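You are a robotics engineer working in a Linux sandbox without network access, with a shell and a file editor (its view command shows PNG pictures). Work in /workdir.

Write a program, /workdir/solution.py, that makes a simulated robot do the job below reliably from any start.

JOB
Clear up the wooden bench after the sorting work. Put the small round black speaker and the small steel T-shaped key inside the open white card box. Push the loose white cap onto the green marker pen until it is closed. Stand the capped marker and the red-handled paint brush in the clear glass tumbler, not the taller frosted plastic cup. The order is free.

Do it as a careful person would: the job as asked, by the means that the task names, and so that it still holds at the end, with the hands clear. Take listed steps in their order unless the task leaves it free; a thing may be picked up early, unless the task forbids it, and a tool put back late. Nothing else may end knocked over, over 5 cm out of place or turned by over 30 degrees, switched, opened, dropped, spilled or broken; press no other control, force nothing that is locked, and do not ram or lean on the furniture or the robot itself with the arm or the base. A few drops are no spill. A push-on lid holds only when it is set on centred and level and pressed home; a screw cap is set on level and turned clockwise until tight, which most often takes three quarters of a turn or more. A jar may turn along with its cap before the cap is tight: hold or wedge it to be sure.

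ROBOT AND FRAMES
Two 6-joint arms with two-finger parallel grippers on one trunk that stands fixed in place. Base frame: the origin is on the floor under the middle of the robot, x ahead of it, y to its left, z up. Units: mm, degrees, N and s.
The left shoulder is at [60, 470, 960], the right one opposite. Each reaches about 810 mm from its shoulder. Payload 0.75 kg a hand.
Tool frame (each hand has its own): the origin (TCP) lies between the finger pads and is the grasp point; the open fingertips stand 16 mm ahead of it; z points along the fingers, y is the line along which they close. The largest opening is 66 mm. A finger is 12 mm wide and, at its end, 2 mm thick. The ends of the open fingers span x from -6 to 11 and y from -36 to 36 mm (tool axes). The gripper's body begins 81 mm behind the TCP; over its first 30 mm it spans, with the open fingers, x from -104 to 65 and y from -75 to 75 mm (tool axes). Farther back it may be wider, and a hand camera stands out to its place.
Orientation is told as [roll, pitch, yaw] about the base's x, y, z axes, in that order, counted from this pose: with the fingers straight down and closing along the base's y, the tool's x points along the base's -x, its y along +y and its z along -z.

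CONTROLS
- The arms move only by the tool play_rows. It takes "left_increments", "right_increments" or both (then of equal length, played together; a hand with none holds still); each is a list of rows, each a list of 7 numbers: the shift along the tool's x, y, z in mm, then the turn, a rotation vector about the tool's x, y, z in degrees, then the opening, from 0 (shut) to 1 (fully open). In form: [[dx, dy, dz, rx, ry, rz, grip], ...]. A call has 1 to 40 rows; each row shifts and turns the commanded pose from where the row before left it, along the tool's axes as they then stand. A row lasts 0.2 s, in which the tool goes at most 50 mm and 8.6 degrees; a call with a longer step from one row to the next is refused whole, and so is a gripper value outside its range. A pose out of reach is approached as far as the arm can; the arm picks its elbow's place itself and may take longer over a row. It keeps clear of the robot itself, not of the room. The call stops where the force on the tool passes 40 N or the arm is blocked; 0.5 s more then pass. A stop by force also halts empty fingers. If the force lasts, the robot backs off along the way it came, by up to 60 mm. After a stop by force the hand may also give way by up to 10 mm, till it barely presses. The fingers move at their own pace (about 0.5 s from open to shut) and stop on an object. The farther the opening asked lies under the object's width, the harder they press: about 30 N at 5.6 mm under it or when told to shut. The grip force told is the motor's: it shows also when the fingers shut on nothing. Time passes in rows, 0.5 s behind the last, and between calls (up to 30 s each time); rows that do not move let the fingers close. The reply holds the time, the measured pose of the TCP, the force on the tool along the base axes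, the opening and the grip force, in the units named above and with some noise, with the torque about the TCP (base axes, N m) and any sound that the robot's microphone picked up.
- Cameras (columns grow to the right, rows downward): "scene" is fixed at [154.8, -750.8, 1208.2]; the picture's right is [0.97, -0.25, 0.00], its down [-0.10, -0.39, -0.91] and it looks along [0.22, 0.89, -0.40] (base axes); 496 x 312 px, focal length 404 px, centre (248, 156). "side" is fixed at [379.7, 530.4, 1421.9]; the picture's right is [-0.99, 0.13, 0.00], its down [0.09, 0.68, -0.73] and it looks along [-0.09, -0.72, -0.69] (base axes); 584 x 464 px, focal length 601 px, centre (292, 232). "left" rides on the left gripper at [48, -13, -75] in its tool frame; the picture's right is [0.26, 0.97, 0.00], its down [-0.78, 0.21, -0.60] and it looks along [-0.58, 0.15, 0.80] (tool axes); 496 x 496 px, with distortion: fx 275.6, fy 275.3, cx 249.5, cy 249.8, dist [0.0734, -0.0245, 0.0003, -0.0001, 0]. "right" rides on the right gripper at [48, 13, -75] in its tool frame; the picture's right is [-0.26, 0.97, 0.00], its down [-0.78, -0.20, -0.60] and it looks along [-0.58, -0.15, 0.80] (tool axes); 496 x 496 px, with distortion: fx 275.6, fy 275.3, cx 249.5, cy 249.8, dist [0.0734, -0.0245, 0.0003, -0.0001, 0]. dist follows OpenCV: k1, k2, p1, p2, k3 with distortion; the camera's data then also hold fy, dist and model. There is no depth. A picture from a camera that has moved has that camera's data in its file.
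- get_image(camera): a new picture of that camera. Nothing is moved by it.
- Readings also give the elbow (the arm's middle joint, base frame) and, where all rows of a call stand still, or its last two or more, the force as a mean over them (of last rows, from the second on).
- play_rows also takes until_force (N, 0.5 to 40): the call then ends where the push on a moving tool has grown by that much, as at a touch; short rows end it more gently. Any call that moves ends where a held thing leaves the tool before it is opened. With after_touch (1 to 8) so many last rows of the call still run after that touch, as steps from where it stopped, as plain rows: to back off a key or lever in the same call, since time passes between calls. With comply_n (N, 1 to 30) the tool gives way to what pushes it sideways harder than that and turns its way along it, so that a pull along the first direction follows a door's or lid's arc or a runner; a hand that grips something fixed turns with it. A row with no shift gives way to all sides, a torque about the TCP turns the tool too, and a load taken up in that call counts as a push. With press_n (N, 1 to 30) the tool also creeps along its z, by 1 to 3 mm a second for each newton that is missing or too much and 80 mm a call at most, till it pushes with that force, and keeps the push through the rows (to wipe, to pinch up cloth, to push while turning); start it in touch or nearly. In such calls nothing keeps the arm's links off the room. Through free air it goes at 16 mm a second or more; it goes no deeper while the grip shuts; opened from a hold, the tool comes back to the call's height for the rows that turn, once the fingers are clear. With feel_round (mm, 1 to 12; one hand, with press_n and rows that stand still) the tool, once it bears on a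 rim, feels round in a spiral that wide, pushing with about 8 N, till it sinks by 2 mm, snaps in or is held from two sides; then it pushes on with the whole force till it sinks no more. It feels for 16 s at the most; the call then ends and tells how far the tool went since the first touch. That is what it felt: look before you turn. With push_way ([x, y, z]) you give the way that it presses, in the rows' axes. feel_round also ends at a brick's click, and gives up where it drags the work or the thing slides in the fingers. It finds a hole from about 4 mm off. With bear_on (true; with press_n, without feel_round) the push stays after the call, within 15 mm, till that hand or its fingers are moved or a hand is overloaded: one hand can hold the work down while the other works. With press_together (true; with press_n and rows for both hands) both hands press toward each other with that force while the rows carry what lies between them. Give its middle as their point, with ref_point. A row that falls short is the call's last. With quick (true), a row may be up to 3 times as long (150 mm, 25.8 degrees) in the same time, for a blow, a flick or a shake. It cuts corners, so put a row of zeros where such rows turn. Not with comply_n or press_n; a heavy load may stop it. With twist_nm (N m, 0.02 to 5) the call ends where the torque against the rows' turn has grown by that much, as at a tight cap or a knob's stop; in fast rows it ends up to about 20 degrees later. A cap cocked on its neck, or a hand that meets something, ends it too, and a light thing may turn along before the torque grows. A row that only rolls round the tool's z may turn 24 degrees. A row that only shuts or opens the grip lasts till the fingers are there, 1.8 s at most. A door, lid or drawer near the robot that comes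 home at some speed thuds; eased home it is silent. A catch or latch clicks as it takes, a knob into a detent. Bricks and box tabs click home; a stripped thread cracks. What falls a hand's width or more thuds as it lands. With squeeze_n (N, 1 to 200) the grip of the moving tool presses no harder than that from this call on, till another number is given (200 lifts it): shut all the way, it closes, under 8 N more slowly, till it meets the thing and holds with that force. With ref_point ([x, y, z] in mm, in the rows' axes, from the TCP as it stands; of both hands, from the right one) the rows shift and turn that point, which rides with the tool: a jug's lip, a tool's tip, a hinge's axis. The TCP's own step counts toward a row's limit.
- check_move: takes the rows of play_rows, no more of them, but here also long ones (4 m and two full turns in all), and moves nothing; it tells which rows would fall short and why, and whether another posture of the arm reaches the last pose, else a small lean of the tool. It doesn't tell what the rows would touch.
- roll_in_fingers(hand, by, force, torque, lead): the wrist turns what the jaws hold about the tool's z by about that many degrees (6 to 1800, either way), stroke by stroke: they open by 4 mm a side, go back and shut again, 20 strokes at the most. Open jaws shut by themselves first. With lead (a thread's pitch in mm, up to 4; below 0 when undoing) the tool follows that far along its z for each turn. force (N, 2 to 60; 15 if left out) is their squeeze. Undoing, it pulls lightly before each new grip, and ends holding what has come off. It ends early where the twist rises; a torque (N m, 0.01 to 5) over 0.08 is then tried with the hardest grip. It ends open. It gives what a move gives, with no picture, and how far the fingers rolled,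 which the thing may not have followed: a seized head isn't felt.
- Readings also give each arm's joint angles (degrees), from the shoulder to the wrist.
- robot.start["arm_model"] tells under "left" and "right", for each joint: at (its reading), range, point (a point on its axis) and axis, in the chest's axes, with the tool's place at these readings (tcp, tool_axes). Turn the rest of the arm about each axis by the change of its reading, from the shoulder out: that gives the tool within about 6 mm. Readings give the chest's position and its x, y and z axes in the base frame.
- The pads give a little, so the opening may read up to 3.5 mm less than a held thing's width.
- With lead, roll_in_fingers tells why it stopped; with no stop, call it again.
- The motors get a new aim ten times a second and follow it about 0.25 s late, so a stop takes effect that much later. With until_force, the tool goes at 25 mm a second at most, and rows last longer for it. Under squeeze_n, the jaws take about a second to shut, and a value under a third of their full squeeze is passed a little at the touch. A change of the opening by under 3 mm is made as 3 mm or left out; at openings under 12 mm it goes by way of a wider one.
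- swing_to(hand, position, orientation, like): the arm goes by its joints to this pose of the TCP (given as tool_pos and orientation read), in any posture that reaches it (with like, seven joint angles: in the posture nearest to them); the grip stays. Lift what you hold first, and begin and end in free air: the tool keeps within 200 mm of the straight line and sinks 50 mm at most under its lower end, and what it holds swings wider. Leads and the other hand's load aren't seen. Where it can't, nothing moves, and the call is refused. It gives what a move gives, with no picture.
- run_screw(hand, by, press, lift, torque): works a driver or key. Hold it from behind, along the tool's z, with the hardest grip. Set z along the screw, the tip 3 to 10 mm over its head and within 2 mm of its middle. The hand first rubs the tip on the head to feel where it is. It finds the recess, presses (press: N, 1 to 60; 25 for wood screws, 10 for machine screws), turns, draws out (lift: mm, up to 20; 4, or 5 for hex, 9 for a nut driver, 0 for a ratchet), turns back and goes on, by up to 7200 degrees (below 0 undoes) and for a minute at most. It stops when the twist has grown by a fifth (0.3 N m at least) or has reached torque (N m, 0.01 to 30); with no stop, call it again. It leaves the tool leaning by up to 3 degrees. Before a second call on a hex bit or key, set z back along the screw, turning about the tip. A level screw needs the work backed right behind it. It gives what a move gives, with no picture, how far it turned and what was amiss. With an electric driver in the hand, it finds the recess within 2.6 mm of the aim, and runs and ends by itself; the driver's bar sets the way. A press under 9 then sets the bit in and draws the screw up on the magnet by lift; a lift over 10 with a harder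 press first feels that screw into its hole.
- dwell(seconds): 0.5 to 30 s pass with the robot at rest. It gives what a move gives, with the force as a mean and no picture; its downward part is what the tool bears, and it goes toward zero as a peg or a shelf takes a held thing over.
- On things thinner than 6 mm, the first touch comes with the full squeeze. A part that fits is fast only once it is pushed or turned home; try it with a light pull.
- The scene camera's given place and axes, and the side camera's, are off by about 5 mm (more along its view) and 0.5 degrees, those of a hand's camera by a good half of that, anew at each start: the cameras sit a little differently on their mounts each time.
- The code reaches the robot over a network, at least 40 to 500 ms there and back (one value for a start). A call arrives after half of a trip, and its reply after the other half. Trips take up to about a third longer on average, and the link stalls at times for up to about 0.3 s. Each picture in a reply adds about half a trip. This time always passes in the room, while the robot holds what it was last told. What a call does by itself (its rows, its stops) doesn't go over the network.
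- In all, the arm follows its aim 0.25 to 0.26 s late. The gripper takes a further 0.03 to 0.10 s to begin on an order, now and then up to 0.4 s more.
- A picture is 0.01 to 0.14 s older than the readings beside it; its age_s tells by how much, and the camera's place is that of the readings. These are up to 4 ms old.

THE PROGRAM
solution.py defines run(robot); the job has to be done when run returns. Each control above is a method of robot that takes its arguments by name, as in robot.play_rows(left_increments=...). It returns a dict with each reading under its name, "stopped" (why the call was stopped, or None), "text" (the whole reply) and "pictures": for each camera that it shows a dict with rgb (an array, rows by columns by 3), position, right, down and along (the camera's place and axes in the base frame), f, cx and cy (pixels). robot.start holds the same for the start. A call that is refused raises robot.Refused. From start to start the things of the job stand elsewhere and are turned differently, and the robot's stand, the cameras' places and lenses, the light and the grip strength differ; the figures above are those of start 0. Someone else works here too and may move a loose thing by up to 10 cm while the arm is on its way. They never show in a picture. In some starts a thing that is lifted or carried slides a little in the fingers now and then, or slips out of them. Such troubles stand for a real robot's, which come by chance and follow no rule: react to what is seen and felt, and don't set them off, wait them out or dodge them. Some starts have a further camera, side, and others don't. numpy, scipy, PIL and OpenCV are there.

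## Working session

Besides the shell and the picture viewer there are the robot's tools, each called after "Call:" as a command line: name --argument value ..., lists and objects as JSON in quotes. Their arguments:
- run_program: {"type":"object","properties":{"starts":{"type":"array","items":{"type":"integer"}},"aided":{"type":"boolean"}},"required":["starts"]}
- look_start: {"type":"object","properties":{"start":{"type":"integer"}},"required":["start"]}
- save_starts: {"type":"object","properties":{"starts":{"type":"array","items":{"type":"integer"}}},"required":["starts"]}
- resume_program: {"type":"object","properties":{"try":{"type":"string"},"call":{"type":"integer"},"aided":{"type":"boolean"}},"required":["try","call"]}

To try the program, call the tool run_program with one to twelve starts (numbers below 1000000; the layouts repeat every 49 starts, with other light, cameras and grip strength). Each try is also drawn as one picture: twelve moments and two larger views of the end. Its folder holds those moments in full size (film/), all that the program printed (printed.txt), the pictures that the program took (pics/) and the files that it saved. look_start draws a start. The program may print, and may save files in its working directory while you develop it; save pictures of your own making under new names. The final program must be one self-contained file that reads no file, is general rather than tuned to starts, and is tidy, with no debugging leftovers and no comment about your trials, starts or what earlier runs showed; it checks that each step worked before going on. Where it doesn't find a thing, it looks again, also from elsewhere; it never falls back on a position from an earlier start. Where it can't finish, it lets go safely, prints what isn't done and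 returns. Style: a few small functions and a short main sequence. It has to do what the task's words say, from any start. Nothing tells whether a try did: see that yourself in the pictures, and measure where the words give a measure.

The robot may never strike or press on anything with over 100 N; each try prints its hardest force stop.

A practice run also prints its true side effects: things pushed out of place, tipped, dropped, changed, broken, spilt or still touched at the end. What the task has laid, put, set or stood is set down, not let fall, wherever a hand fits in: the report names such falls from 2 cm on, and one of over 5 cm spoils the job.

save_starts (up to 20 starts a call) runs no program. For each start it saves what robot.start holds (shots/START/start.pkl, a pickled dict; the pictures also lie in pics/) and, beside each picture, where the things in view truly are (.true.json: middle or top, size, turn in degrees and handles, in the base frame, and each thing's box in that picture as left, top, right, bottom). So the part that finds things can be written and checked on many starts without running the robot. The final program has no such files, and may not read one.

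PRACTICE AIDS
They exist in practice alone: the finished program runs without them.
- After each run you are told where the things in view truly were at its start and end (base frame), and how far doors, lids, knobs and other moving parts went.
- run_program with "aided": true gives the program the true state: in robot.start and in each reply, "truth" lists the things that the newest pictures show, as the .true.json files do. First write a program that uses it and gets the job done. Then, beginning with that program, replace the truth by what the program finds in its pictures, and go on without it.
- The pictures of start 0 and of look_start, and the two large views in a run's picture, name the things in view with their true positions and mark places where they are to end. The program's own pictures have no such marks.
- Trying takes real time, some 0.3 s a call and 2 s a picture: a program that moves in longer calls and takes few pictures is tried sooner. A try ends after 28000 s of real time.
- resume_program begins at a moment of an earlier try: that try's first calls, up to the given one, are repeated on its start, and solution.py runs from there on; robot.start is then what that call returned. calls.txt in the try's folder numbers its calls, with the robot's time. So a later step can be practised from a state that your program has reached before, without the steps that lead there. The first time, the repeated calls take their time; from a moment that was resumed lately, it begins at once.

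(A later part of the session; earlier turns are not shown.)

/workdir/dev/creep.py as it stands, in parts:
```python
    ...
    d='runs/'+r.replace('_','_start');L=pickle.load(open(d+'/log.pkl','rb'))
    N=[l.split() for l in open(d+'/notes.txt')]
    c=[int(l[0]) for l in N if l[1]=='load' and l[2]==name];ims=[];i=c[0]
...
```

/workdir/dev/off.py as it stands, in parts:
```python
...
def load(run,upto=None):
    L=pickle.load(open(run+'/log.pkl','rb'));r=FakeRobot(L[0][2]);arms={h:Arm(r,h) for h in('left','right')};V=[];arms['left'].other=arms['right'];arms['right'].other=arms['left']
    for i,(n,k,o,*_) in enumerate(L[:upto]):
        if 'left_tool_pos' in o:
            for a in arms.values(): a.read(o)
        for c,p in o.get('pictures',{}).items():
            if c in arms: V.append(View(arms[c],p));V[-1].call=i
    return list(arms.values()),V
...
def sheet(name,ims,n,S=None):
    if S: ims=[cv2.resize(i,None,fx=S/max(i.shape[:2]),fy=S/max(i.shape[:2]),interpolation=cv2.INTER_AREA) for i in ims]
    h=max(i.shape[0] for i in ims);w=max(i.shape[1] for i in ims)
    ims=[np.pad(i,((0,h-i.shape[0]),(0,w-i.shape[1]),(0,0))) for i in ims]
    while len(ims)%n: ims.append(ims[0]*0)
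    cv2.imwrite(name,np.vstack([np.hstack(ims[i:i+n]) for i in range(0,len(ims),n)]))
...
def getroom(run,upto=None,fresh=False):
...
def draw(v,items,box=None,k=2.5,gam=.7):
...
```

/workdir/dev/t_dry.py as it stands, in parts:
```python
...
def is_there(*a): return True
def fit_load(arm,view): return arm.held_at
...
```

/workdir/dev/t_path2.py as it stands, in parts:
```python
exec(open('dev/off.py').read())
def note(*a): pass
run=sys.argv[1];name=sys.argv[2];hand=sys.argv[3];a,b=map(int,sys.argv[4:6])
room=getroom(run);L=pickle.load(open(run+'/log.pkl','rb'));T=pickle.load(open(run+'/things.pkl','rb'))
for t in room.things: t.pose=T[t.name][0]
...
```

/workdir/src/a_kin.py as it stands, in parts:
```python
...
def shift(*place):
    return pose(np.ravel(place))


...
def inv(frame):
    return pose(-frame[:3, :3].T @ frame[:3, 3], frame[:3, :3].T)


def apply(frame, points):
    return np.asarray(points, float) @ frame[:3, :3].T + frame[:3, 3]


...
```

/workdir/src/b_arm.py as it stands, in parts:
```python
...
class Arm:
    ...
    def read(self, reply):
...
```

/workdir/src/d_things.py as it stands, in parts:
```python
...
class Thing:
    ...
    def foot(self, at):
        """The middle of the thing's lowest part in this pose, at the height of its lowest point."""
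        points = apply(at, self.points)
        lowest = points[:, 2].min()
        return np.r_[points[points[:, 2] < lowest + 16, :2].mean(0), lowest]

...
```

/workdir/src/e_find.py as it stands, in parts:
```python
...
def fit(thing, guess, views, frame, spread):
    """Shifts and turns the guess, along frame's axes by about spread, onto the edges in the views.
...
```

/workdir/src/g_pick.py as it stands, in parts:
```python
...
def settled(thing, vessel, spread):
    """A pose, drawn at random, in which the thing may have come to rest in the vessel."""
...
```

View /workdir/v/p.png

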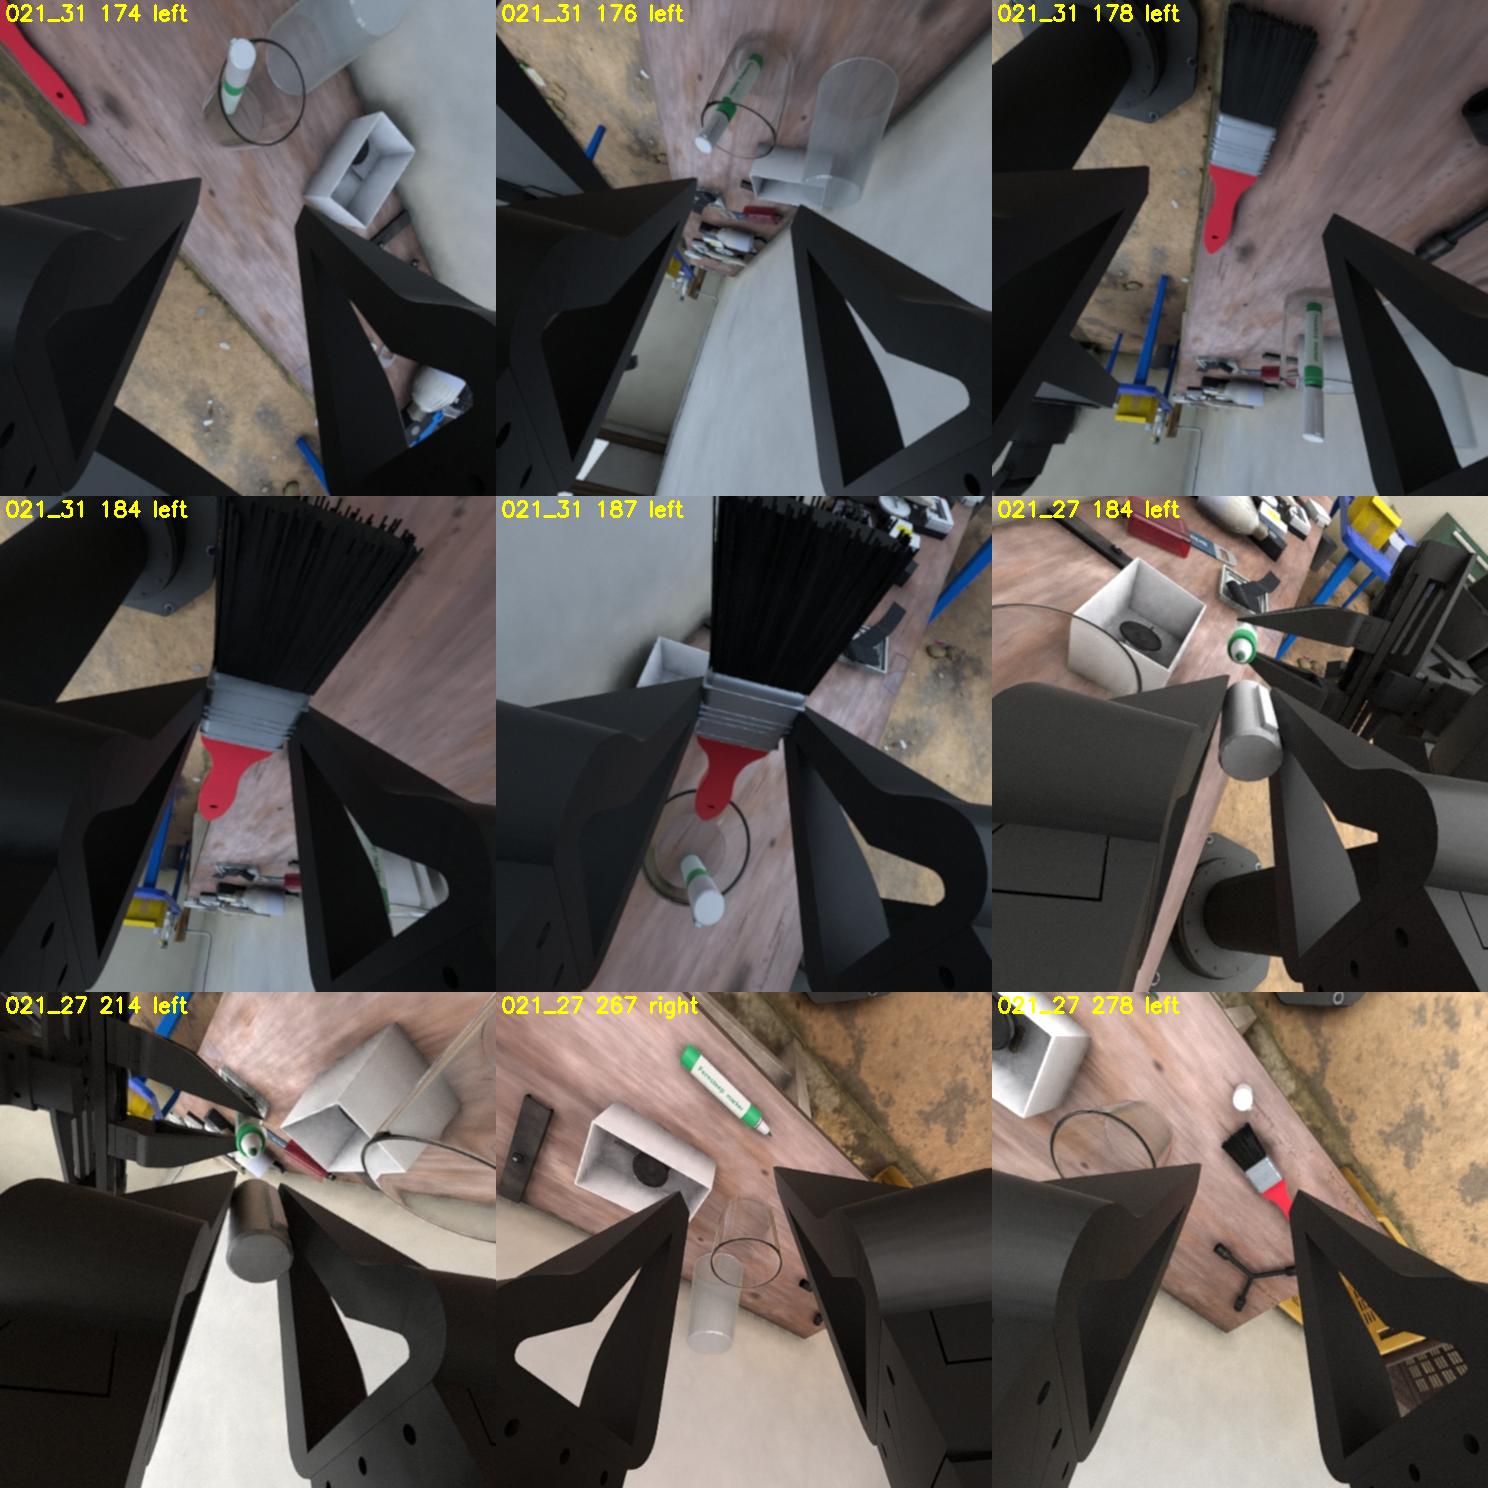

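```bash
cd /workdir && cat > dev/t_in.py <<'E'
exec(open('dev/off.py').read())
def note(*a): pass
ims=[]
for r in sys.argv[1:]:
    run='runs/'+r.replace('_','_start');N=[l.split() for l in open(run+'/notes.txt')]
    cin=[int(l[0]) for l in N if l[1:3]==['inside','brush']][0];cl=[int(l[0]) for l in N if l[1:3]==['load','brush']]
    room=getroom(run,cin+1);L=pickle.load(open(run+'/log.pkl','rb'));T=pickle.load(open(run+'/things.pkl','rb'))
    for t in room.things: t.pose=T[t.name][0]
    th,ve=room['brush'],room['tumbler'];V={v.call:v for v in room.survey};arm=V[cl[0]].arm
    g=[int(l[0]) for l in N if l[1]=='width' and l[3]=='31.4'][-1];arm.read(L[g][2]);th.hold=inv(arm.tool)@th.pose;arm.load=th
    arm.read(L[cl[-1]-1][2]);th.hold=inv(arm.tool)@fit_load(arm,V[cl[-1]])
    p=[int(l[0]) for l in N if l[1]=='put' and l[2][0]=='[' and int(l[0])<cin][-1];arm.read(L[p][2]);th.last_pose=arm.held_at
    views=[V[c] for c in sorted(V) if c<=cin][-2:]
    for v in views: is_there(room,ve,v)
    o=[]
    for rep in range(2):
        t0=time.time();guesses=[settled(th,ve,s) for s in np.linspace(2,20,40)]
        at,su=max((fit(th,gu,views,shift(apply(gu,th.centre)),[4,4,2,6,6,8]) for gu in guesses),key=lambda p:p[1])
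        for _ in range(int(os.environ.get('R',0))):
            at,su=max([(at,su),fit(th,at,views,at,[3,3,3,4,4,15])],key=lambda p:p[1])
        o.append((round(float(su),2),th.foot(inv(ve.pose)@at).round().tolist(),round(time.time()-t0)))
    print(r,o,flush=True);ims+=[draw(v,[(th,at,(0,255,0))]) for v in views]
sheet('v/p%s.png'%os.environ.get('R',''),ims,4,330)
E
export OMP_NUM_THREADS=1; (python dev/t_in.py 021_26 021_30 021_32 021_28 > /tmp/a.txt 2>&1 & R=8 python dev/t_in.py 021_26 021_30 021_32 021_28 > /tmp/b.txt 2>&1; wait); cat /tmp/a.txt /tmp/b.txt
```

```text
021_26 [(0.37, [4.0, -14.0, 19.0], 2), (0.48, [11.0, -6.0, 12.0], 3)]
021_30 [(0.41, [14.0, 12.0, 21.0], 2), (0.41, [12.0, 6.0, 21.0], 2)]
021_32 [(0.67, [2.0, 22.0, 17.0], 2), (0.31, [16.0, -10.0, 17.0], 2)]
021_28 [(0.45, [9.0, 4.0, 15.0], 2), (0.47, [9.0, 5.0, 15.0], 3)]
021_26 [(0.59, [14.0, -5.0, 6.0], 4), (0.74, [12.0, -8.0, 4.0], 3)]
021_30 [(0.49, [11.0, 10.0, 18.0], 3), (0.44, [12.0, 11.0, 16.0], 3)]
021_32 [(0.3, [16.0, -9.0, 17.0], 3), (0.7, [2.0, 23.0, 16.0], 3)]
021_28 [(0.45, [8.0, -3.0, 12.0], 3), (0.49, [10.0, 8.0, 15.0], 3)]
```

View /workdir/v/p8.png

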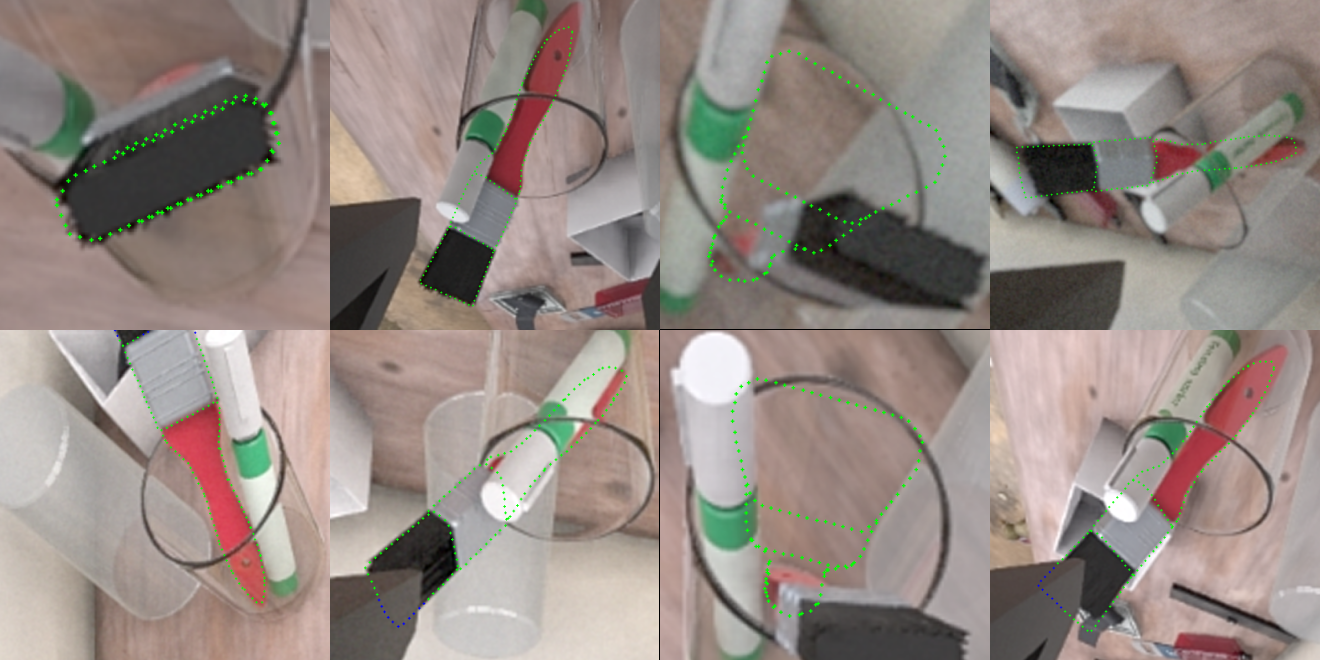

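```bash
cd /workdir; wc -l src/*.py; cat src/z_main.py
```

```text
  135 src/a_kin.py
  168 src/b_arm.py
  182 src/c_view.py
  106 src/d_things.py
  185 src/e_find.py
  196 src/f_room.py
  353 src/g_pick.py
  159 src/h_mate.py
  109 src/z_main.py
 1593 total
# ---------------------------------------------------------------- the job

ATTEMPTS = 9


def note(*words):
    print(*words)


def plan_errand(room, thing, vessel):
    """The hand and grip with which the thing is most easily brought into the vessel."""
    plans = []
    for arm, headings in itertools.product(by_reach(room, thing, vessel), [(181, 360), (0, 180)]):
        with contextlib.suppress(Trouble):
            values, cost = plan_grip(room, arm, thing, headings)
            arm.load, thing.hold = thing, inv(grip_pose(thing, *values)) @ thing.pose
            plans.append((cost + plan_put(room, arm, vessel)[1], arm, values))
        arm.load = None
        if plans and plans[-1][0] < 15:
            break
    if not plans:
        raise Trouble(f"no hand can bring the {thing.name} to the {vessel.name}")
    return min(plans, key=lambda plan: plan[0])[1:]


def stow(room, thing, vessel):
    locate(room, vessel)
    locate(room, thing, vessel)
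    if vessel.holds(thing):
        return
    if not room.holder(thing):
        arm, values = plan_errand(room, thing, vessel)
        pick(room, arm, thing, values)
    put(room, room.holder(thing), vessel)
    locate(room, thing, vessel)
    if not vessel.holds(thing):
        raise Trouble(f"the {thing.name} has not stayed in the {vessel.name}")


def fetch_marker(room, arm, marker):
    """Gets the marker into this hand, by way of the other one if it lies out of reach."""
    if not room.holder(marker):
        try:
            taker, values = arm, plan_grip(room, arm, marker)[0]
        except Trouble:
            if arm.other.load:
                raise
            taker, values = arm.other, plan_grip(room, arm.other, marker, offset=HANDS_APART)[0]
        pick(room, taker, marker, values)
    if not arm.load:
        hand_over(room, arm.other, arm)


def cap_marker(room, marker, cap):
    for thing in (room["tumbler"], marker, cap):
        locate(room, thing)
    cap_arm, marker_arm = by_reach(room, room["tumbler"])
    fetch_marker(room, marker_arm, marker)
    if not cap_arm.load:
        pick(room, cap_arm, cap, plan_grip(room, cap_arm, cap)[0])
    put_cap_on(room, marker_arm, cap_arm)


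def recover(room, give_up):
    """After trouble, draws low hands up into free air, and sets down what keeps failing in this grip."""
    for arm in room.arms:
        arm.failures += 1
        with contextlib.suppress(Trouble):
            if room.clearance(arm, arm.q) < 0:
                room.rise(arm)
    for arm in room.arms * 2:
        with contextlib.suppress(Trouble):
            if arm.load and (give_up or arm.failures >= 3):
                lay_down(room, arm)


def persist(room, step, *names):
    """Tries a step several times; tells whether it worked."""
    for attempt in range(ATTEMPTS):
        try:
            step(room, *(room[name] for name in names))
            return True
        except Trouble as trouble:
            note("TROUBLE", trouble)
            recover(room, give_up=attempt == ATTEMPTS - 1)
    return False


def take_stock(room):
    survey(room)
    chart = Chart(room.survey, room.wall)
    for thing in room.things:
        if thing.name != "capped marker":
            identify(room, thing, chart)
    save_state(room)


def run(robot):
    room = Room(robot)
    ready = persist(room, take_stock)
    done = {"key in the box": ready and persist(room, stow, "key", "box"),
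            "speaker in the box": ready and persist(room, stow, "speaker", "box"),
            "cap on the marker": (capped := ready and persist(room, cap_marker, "marker", "cap")),
            "marker in the tumbler": capped and persist(room, stow, "capped marker", "tumbler"),
            "brush in the tumbler": ready and persist(room, stow, "brush", "tumbler")}
    persist(room, park_both)
    for part in done:
        if not done[part]:
            print("Not done:", part)
```

```bash
cd /workdir; cat src/g_pick.py
```

```text
# ---------------------------------------------------------------- finding things

LEAST_SUPPORT = {"marker": 0.6, "capped marker": 0.6, "brush": 0.5, "box": 0.45, "tumbler": 0.55,
                 "cup": 0.33, "speaker": 0.75, "cap": 0.65, "key": 0.58}


def identify(room, thing, chart):
    """Puts the thing where it fits the chart best; tells whether it fits anywhere.

    Once it has been picked up, it may lie across something else, and what the survey showed
    elsewhere can only be a look-alike.
    """
    found = []
    for rest in thing.rests:
        for guess, likeness in chart.candidates(thing, rest):
            views = best_views(chart.views, thing, guess)
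            at, support = fit_on_bench(thing, guess, views, 3)
            if thing.taken_from is not None and support < LEAST_SUPPORT[thing.name]:
                at, support = fit_on_bench(thing, shift(0, 0, 5) @ at, views, 3, tipping=4)
            points = apply(at, thing.samples)
            apart = all(np.mean(other.distance(points) < 6) < 0.25 for other in room.standing([thing]))
            if thing.taken_from is not None and gap(at, thing.taken_from)[0] > 15:
                support -= fit_on_bench(thing, at, best_views(room.survey, thing, at), 1)[1] / 2
            if apart and support > LEAST_SUPPORT[thing.name]:
                found.append((likeness * support ** 2, at))
    note("id", thing.name, [round(float(f[0]), 2) for f in sorted(found, key=lambda pair: -pair[0])[:3]])
    if found:
        room.relocate(thing, max(found, key=lambda pair: pair[0])[1])
    return bool(found)


def look_at(room, target, reach, slant, earlier=()):
    """A view of the target by the nearer arm, from another side than the earlier views; or None."""
    arm = min(room.arms, key=lambda arm: np.linalg.norm(arm.base[:3, 3] - target) + 300 * bool(arm.load))
    room.park(arm.other)
    postures = room.viewpoints(arm, target, reach + 70 * bool(arm.load), slant)
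    if not postures:
        return None
    eyes = [apply(arm.tool_at(q), CAMERA_PLACE) for q in postures]
    novelty = cdist(eyes, [view.eye for view in earlier]).min(1) if earlier else 0
    room.travel(arm, postures[np.argmax(novelty - 0.6 * cdist(postures, [arm.q])[:, 0])])
    return room.picture(arm)


def search(room, thing):
    """Looks for a thing around the place where it was last, then all along the bench."""
    rounds = [[[room.wall * across, along, 0] for along in range(-330, 331, 110) for across in (0.25, 0.6)]]
    last = thing.last_pose if thing.pose is None else thing.pose
    if last is not None:
        rounds.insert(0, [[np.clip(last[0, 3] + across, 30, room.wall - 80), last[1, 3] + along, 0]
                          for across, along in ((0, 0), (0, 70), (60, 0), (0, -70), (-60, 0))])
    for targets in rounds:
        views = [look_at(room, target, 230, (0, 25)) for target in targets]
        if identify(room, thing, Chart([view for view in views if view], room.wall)):
            return
    thing.pose, thing.last_pose = None, last
    raise Trouble(f"the {thing.name} is not to be seen")


def is_there(room, thing, view):
    """Whether the view fits the thing near its pose, which it then makes exact; true if out of view."""
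    if view.shows(apply(thing.pose, thing.points[thing.points[:, 2] >= getattr(thing, "rim", -np.inf) - 1])).mean() < 0.2:
        note("unseen", thing.name)
        return True
    fits = [fit_on_bench(thing, thing.pose, [view], spread) for spread in (2, 2, 5, 10)]
    at, support = max(fits, key=lambda pair: pair[1] - 0.005 * gap(pair[0], thing.pose)[0])
    note("look", thing.name, round(support, 2), np.round(gap(at, thing.pose), 1))
    if support > 0.85 * LEAST_SUPPORT[thing.name]:
        room.relocate(thing, at)
    return support > 0.85 * LEAST_SUPPORT[thing.name]


def confirm(room, thing, view):
    if not is_there(room, thing, view):
        search(room, thing)
        raise Trouble(f"the {thing.name} was not where it had been seen")


def fit_load(arm, view):
    """Where the held thing truly is, for it may have slid or turned in the fingers."""
    fits, pads = [], arm.tool @ shift(0, 0, 8)
    for pivot, slid in itertools.product((0, -15, 15, -30, 30), (0, 0, -8, 8, -16, 16)):
        guess = pads @ turn(Y, pivot) @ inv(pads) @ arm.held_at @ shift(0, 0, slid)
        at, support = fit(arm.load, guess, [view], arm.tool, [2, 0.7, 2, 0.7, 4, 0.7])
        fits.append((support - 0.004 * sum(gap(at, arm.held_at)), at))
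        if len(fits) >= 2 and max(fits, key=lambda pair: pair[0])[0] > 0.75:
            break
    support, at = max(fits, key=lambda pair: pair[0])
    note("load", arm.load.name, round(support, 2), np.round(gap(at, arm.held_at), 1), len(fits))
    if support < 0.3:
        raise Trouble(f"the {arm.load.name} is not made out in the {arm.name} hand")
    return at


def settled(thing, vessel, spread):
    """A pose, drawn at random, in which the thing may have come to rest in the vessel."""
    last = inv(vessel.pose) @ thing.last_pose
    if vessel.name == "tumbler":
        at = lean(RANDOM.uniform(0, 2 * spread)) @ last
    else:
        at = turn(Z, heading_of(last) + 90 + RANDOM.normal(0, 2 * spread)) @ RANDOM.choice(thing.rests)
    place = np.r_[thing.foot(last)[:2] + RANDOM.normal(0, spread, 2), vessel.floor]
    while vessel.room_left(place[None]) < 8:
        place[:2] *= 0.9
    return vessel.pose @ shift(place - thing.foot(at)) @ at


def look_inside(room, thing, vessel):
    """Looks into the vessel from several sides till the thing is made out there."""
    views, standing = [], vessel.name == "tumbler"
    for _ in range(4):
        view = look_at(room, vessel.middle, 130, (15, 40) if standing else (0, 25), views)
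        if view and is_there(room, vessel, view):
            views.append(view)
        if len(views) > standing:
            guesses = [settled(thing, vessel, spread) for spread in np.linspace(2, 20, 40)]
            at, support = max((fit(thing, guess, views[-1 - standing:], shift(apply(guess, thing.centre)), [4, 4, 2, 6, 6, 8])
                               for guess in guesses), key=lambda pair: pair[1])
            note("inside", thing.name, round(support, 2), thing.foot(inv(vessel.pose) @ at).round(), round(np.degrees(np.arccos(abs(at[2, 2])))))
            if support > 0.7 * LEAST_SUPPORT[thing.name]:
                thing.pose = at
                return


def locate(room, thing, vessel=None):
    """Finds a thing whose place is unknown; it may be in the vessel if it was last near that."""
    if thing.pose is None and not room.holder(thing):
        if vessel and thing.last_pose is not None and np.hypot(*(thing.last_pose - vessel.pose)[:2, 3]) < 100:
            look_inside(room, thing, vessel)
        if thing.pose is None:
            search(room, thing)
        room.lean_zone.pose = None


# ---------------------------------------------------------------- planning

def cheapest(cost, bounds, what):
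    """The values within the bounds at which the cost is least, and that cost."""
    for size in (10, 20):
        found = optimize.differential_evolution(cost, bounds, strategy="randtobest1bin", popsize=size,
                                                maxiter=30, tol=0.02, atol=0.2, polish=False, seed=RANDOM)
        if found.fun < 500:
            note(what, found.x.round(), round(found.fun, 1))
            return found.x, found.fun
    raise Trouble(f"no way to {what}")


def strain(room, arm, tools, margin, opening=None, touching=()):
    """A cost for these tool poses: near 0 if all are easy and free, over 500 if one cannot be taken."""
    costs = []
    for tool in tools:
        q = joints_for(inv(arm.base) @ tool)
        if q is None:
            return 5000 + np.linalg.norm(apply(tool, -WRIST_TO_TCP * Z) - arm.base[:3, 3])
        excess = np.maximum(JOINT_LOW - q, q - JOINT_HIGH)
        spare = room.clearance(arm, q, opening, ("other arm", *touching)) - margin
        fault = max(-spare, 0) + np.maximum(excess + 3, 0).sum()
        unease = np.maximum(excess + [0, 10, 20, 60, 20, 45], 0) @ [0, 0.1, 0.2, 0.03, 0.1, 0.03]
        costs.append(500 * (fault > 0) + 5 * fault + unease + 0.08 * max(10 - spare, 0) ** 2)
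    return max(costs)


# ---------------------------------------------------------------- picking up

HOVER, PLAY = 75, 24  # how far back a hand waits, and how much wider than the thing it opens
GRIPS = {  # best and farthest place along the thing's z, most sideways lean, its z in the hand if it lies
    "key": (8, 9, 4, None), "speaker": (13.4, 13.6, 4, None), "brush": (27, 38, 8, [0.94, 0, -0.34]),
    "marker": (-14, -15, 15, [-1, 0, 0]), "capped marker": (52, 45, 15, [0.87, 0, -0.5]),
    "cap": (26, 27, 6, [0.79, 0, -0.61])}


def is_lying(at):
    return abs(at[2, 2]) < 0.7


def grip_pose(thing, along, heading, tilt, sideways):
    """A tool pose from which the fingers close on the thing; a lying one sets the heading."""
    if is_lying(thing.pose):
        heading = heading_of(thing.pose) + 180 * (heading > 180)
    tool = (shift(apply(thing.pose, along * Z)) @ turn(Z, heading) @ turn(X, sideways) @ turn(Y, tilt)
            @ FINGERS_DOWN @ shift(-1, 0, -1))
    half = thing.width(along) / 2 + 8
    tips = apply(tool, list(itertools.product((-6, 11), (-half, half), [16])))
    sunk = max(0, (0.3 if thing.name == "key" else 1.5) - tips[:, 2].min())
    return tool @ shift(0, 0, sunk / tool[2, 2])


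def plan_grip(room, arm, thing, headings=(0, 360), offset=0):
    best, farthest, most, way = GRIPS[thing.name]

    def cost(values):
        along, _, slant, sideways = values
        tool = grip_pose(thing, *values)
        if way and is_lying(thing.pose):
            slant = np.degrees(np.arcsin(thing.pose[:3, 2] @ tool[:3, 2]) - np.arcsin(way[2]))
            slant = abs(slant) + 100 * (way[0] * thing.pose[:3, 2] @ tool[:3, 0] < 0)
        return (strain(room, arm, [tool, tool @ shift(0, 0, -30)], 4, thing.width(along) + PLAY, ("bench", thing))
                + strain(room, arm, [tool @ shift(0, 0, -HOVER)], 0, FULL_OPENING)
                + 0.3 * abs(slant) + 0.3 * abs(sideways) + 0.1 * abs(along - offset - best))

    places = np.sort([best, farthest]) + offset
    return cheapest(cost, [places, headings, (-42, 42), (-most, most)], f"take the {thing.name}")


def reach_for(arm, tool):
    """Lowers the open fingers to the grip and a little beyond, so that they do not stop short."""
    arm.glide(tool @ shift(0, 0, -14), 15)
    arm.glide(tool @ shift(0, 0, -4), 4)
    arm.settle(tool @ shift(0, 0, -4), 1.2)
    for _ in range(2):
        if (inv(tool) @ arm.tool)[2, 3] < -0.5:
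            arm.glide(tool @ shift(0, 0, 2), 3)


def close_on(arm, thing, at, along):
    """Shuts the fingers at that place along the thing; they must stop at about its width."""
    width = thing.width(along)
    arm.grip(0)
    note("width", arm.width, round(width, 1))
    if not 0.8 * width - 2 < arm.width < width + 6:
        arm.grip(width + PLAY)
        raise Trouble(f"the fingers missed the {thing.name}")
    hold = inv(arm.tool) @ at
    thing.hold = shift(0, -apply(hold, along * Z)[1], 0) @ hold
    arm.load, arm.failures = thing, 0


def pick(room, arm, thing, values):
    """Looks at the thing from close by, grips it, lifts it and sees how it hangs."""
    room.park(arm.other)
    arm.opening = FULL_OPENING
    room.travel(arm, arm.solve(grip_pose(thing, *values) @ shift(0, 0, -HOVER)))
    confirm(room, thing, room.picture(arm))
    arm.opening = thing.width(values[0]) + PLAY
    reach_for(arm, grip_pose(thing, *values))
    note("at", (inv(grip_pose(thing, *values)) @ arm.tool)[:3, 3].round(1))
    close_on(arm, thing, thing.pose, values[0])
    thing.pose, thing.taken_from = None, thing.pose
    room.rise(arm)
    thing.hold = inv(arm.tool) @ fit_load(arm, room.picture(arm))


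# ---------------------------------------------------------------- putting down

def release_opening(thing, vessel):
    return thing.width(GRIPS[thing.name][0]) + (20 if vessel.name == "tumbler" else 4 + 2 * (thing.name == "key"))


def put_pose(thing, vessel, fall, x, y, heading, *tilt):
    """The tool pose with the thing fall above the floor and x, y off midway between the walls.

    Gives also the room that the thing and the fingers leave to the walls.
    """
    upright = pose(axes=thing.hold[:3, :3].T) if vessel.name == "tumbler" else FINGERS_DOWN
    spin = turn([*tilt, 0]) @ turn(Z, heading) @ upright
    load = apply(spin @ thing.hold, thing.samples)
    hand = apply(spin, FINGER_EDGES + np.sign(FINGER_EDGES) * [0, release_opening(thing, vessel) / 2, 0])
    points, lowest = np.vstack([load, hand]), load[:, 2].min()
    inside = points[points[:, 2] - lowest < max(vessel.rim - vessel.floor - fall + 1, 16)]
    place = np.r_[[x, y] - (inside.min(0) + inside.max(0))[:2] / 2, vessel.floor + fall - lowest]
    return vessel.pose @ shift(place) @ spin, vessel.room_left(inside + place)


def way_in(thing, vessel, values, count):
    """Tool poses from clear above the rim down to where the thing is let go."""
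    top = max(vessel.rim + 22, 55) - vessel.floor
    return [put_pose(thing, vessel, fall, *values[1:])[0] for fall in np.linspace(top, values[0], count)]


def plan_put(room, arm, vessel):
    thing, standing = arm.load, vessel.name == "tumbler"
    opening = release_opening(thing, vessel)

    def cost(values):
        tools, spare = way_in(thing, vessel, values, 3), put_pose(thing, vessel, *values)[1]
        tilt = np.hypot(*values[4:])
        if standing:
            wish = values[0] + 0.7 * (abs(tilt - 9) + 18 - values[1:3] @ unit(values[:3:-1] * [1, -1]))
        else:
            drop = apply(tools[-1] @ thing.hold, thing.centre)[2] - thing.half.min() - vessel.floor
            wish = 0.04 * drop ** 2 + 0.1 * tilt
        if vessel.name == "bench":
            wish += 0.1 * sum(gap(tools[-1] @ thing.hold, thing.taken_from))
        return (wish + 500 * (spare < 2.5) + max(7 - spare, 0) ** 2 + strain(room, arm, tools[:1], 0, opening)
                + strain(room, arm, tools[1:], 0, opening, ("bench",)))

    falls, tilt = ((2, 12), 20) if standing else ((3, 36), 42)
    return cheapest(cost, [falls, (-20, 20), (-20, 20), (0, 360), (-tilt, tilt), (-tilt, tilt)],
                    f"put the {thing.name} in the {vessel.name}")


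def hover_over(room, arm, vessel):
    """Takes the load over the vessel and looks at both; plans anew while they are not as expected."""
    room.park(arm.other)
    for _ in range(3):
        values = plan_put(room, arm, vessel)[0]
        planned = way_in(arm.load, vessel, values, 2)
        room.travel(arm, arm.solve(planned[0]))
        view = room.picture(arm)
        confirm(room, vessel, view)
        arm.load.hold = inv(arm.tool) @ fit_load(arm, view)
        tool, spare = put_pose(arm.load, vessel, *values)
        if max(gap(tool, planned[1])) < 12 and spare > 2 and all(arm.solve(tool) is not None for tool in way_in(arm.load, vessel, values, 3)):
            return values
    raise Trouble(f"the {arm.load.name} does not stay put in the hand")


def lower(arm, tools):
    """Goes down through the poses in stages; tells whether nothing was in the way."""
    arm.glide(tools[0], 6)
    for stage in np.array_split(tools[1:], 3):
        stopped = arm.follow([joints_for(inv(arm.base) @ tool) for tool in stage])
        note("put", (arm.tool - stage[-1])[:3, 3].round(1))
        if stopped or arm.tool[2, 3] > stage[-1][2, 3] + 9:
            return False
    return True


def draw_out(arm, tools):
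    """Goes back up through those of the poses that lie above the tool."""
    arm.follow([arm.q] + [joints_for(inv(arm.base) @ tool) for tool in tools[::-1] if tool[2, 3] > arm.tool[2, 3]])


def put(room, arm, vessel):
    """Lowers the load into the vessel, makes sure that it is inside, and lets go."""
    thing = arm.load
    tools = way_in(thing, vessel, hover_over(room, arm, vessel), 16)
    if not (lower(arm, tools) and is_there(room, vessel, room.picture(arm))):
        draw_out(arm, tools)
        raise Trouble(f"the {thing.name} did not go into the {vessel.name}")
    arm.unload()
    arm.grip(max(release_opening(thing, vessel), arm.width + 7))
    if vessel.name == "tumbler":
        room.lean_zone.pose = vessel.pose
        arm.glide(arm.tool @ shift(0, 0, -40), 8)
        arm.glide(shift(0, 0, 235 - arm.tool[2, 3]) @ arm.tool, 15)
    else:
        draw_out(arm, tools)


def lay_down(room, arm):
    """Sets the load down on the bench near where it was taken from."""
    thing, bench = arm.load, Vessel("bench", [Part(None, 0, 0, 1)], 180, 0, (120, 120))
    bench.pose = shift(max(thing.taken_from[0, 3], 50), thing.taken_from[1, 3], 0)
    room.park(arm.other)
    tools = way_in(thing, bench, plan_put(room, arm, bench)[0], 10)
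    room.travel(arm, arm.solve(tools[0]))
    lower(arm, tools)
    arm.unload()
    arm.grip(arm.width + 20)
    room.rise(arm)
```

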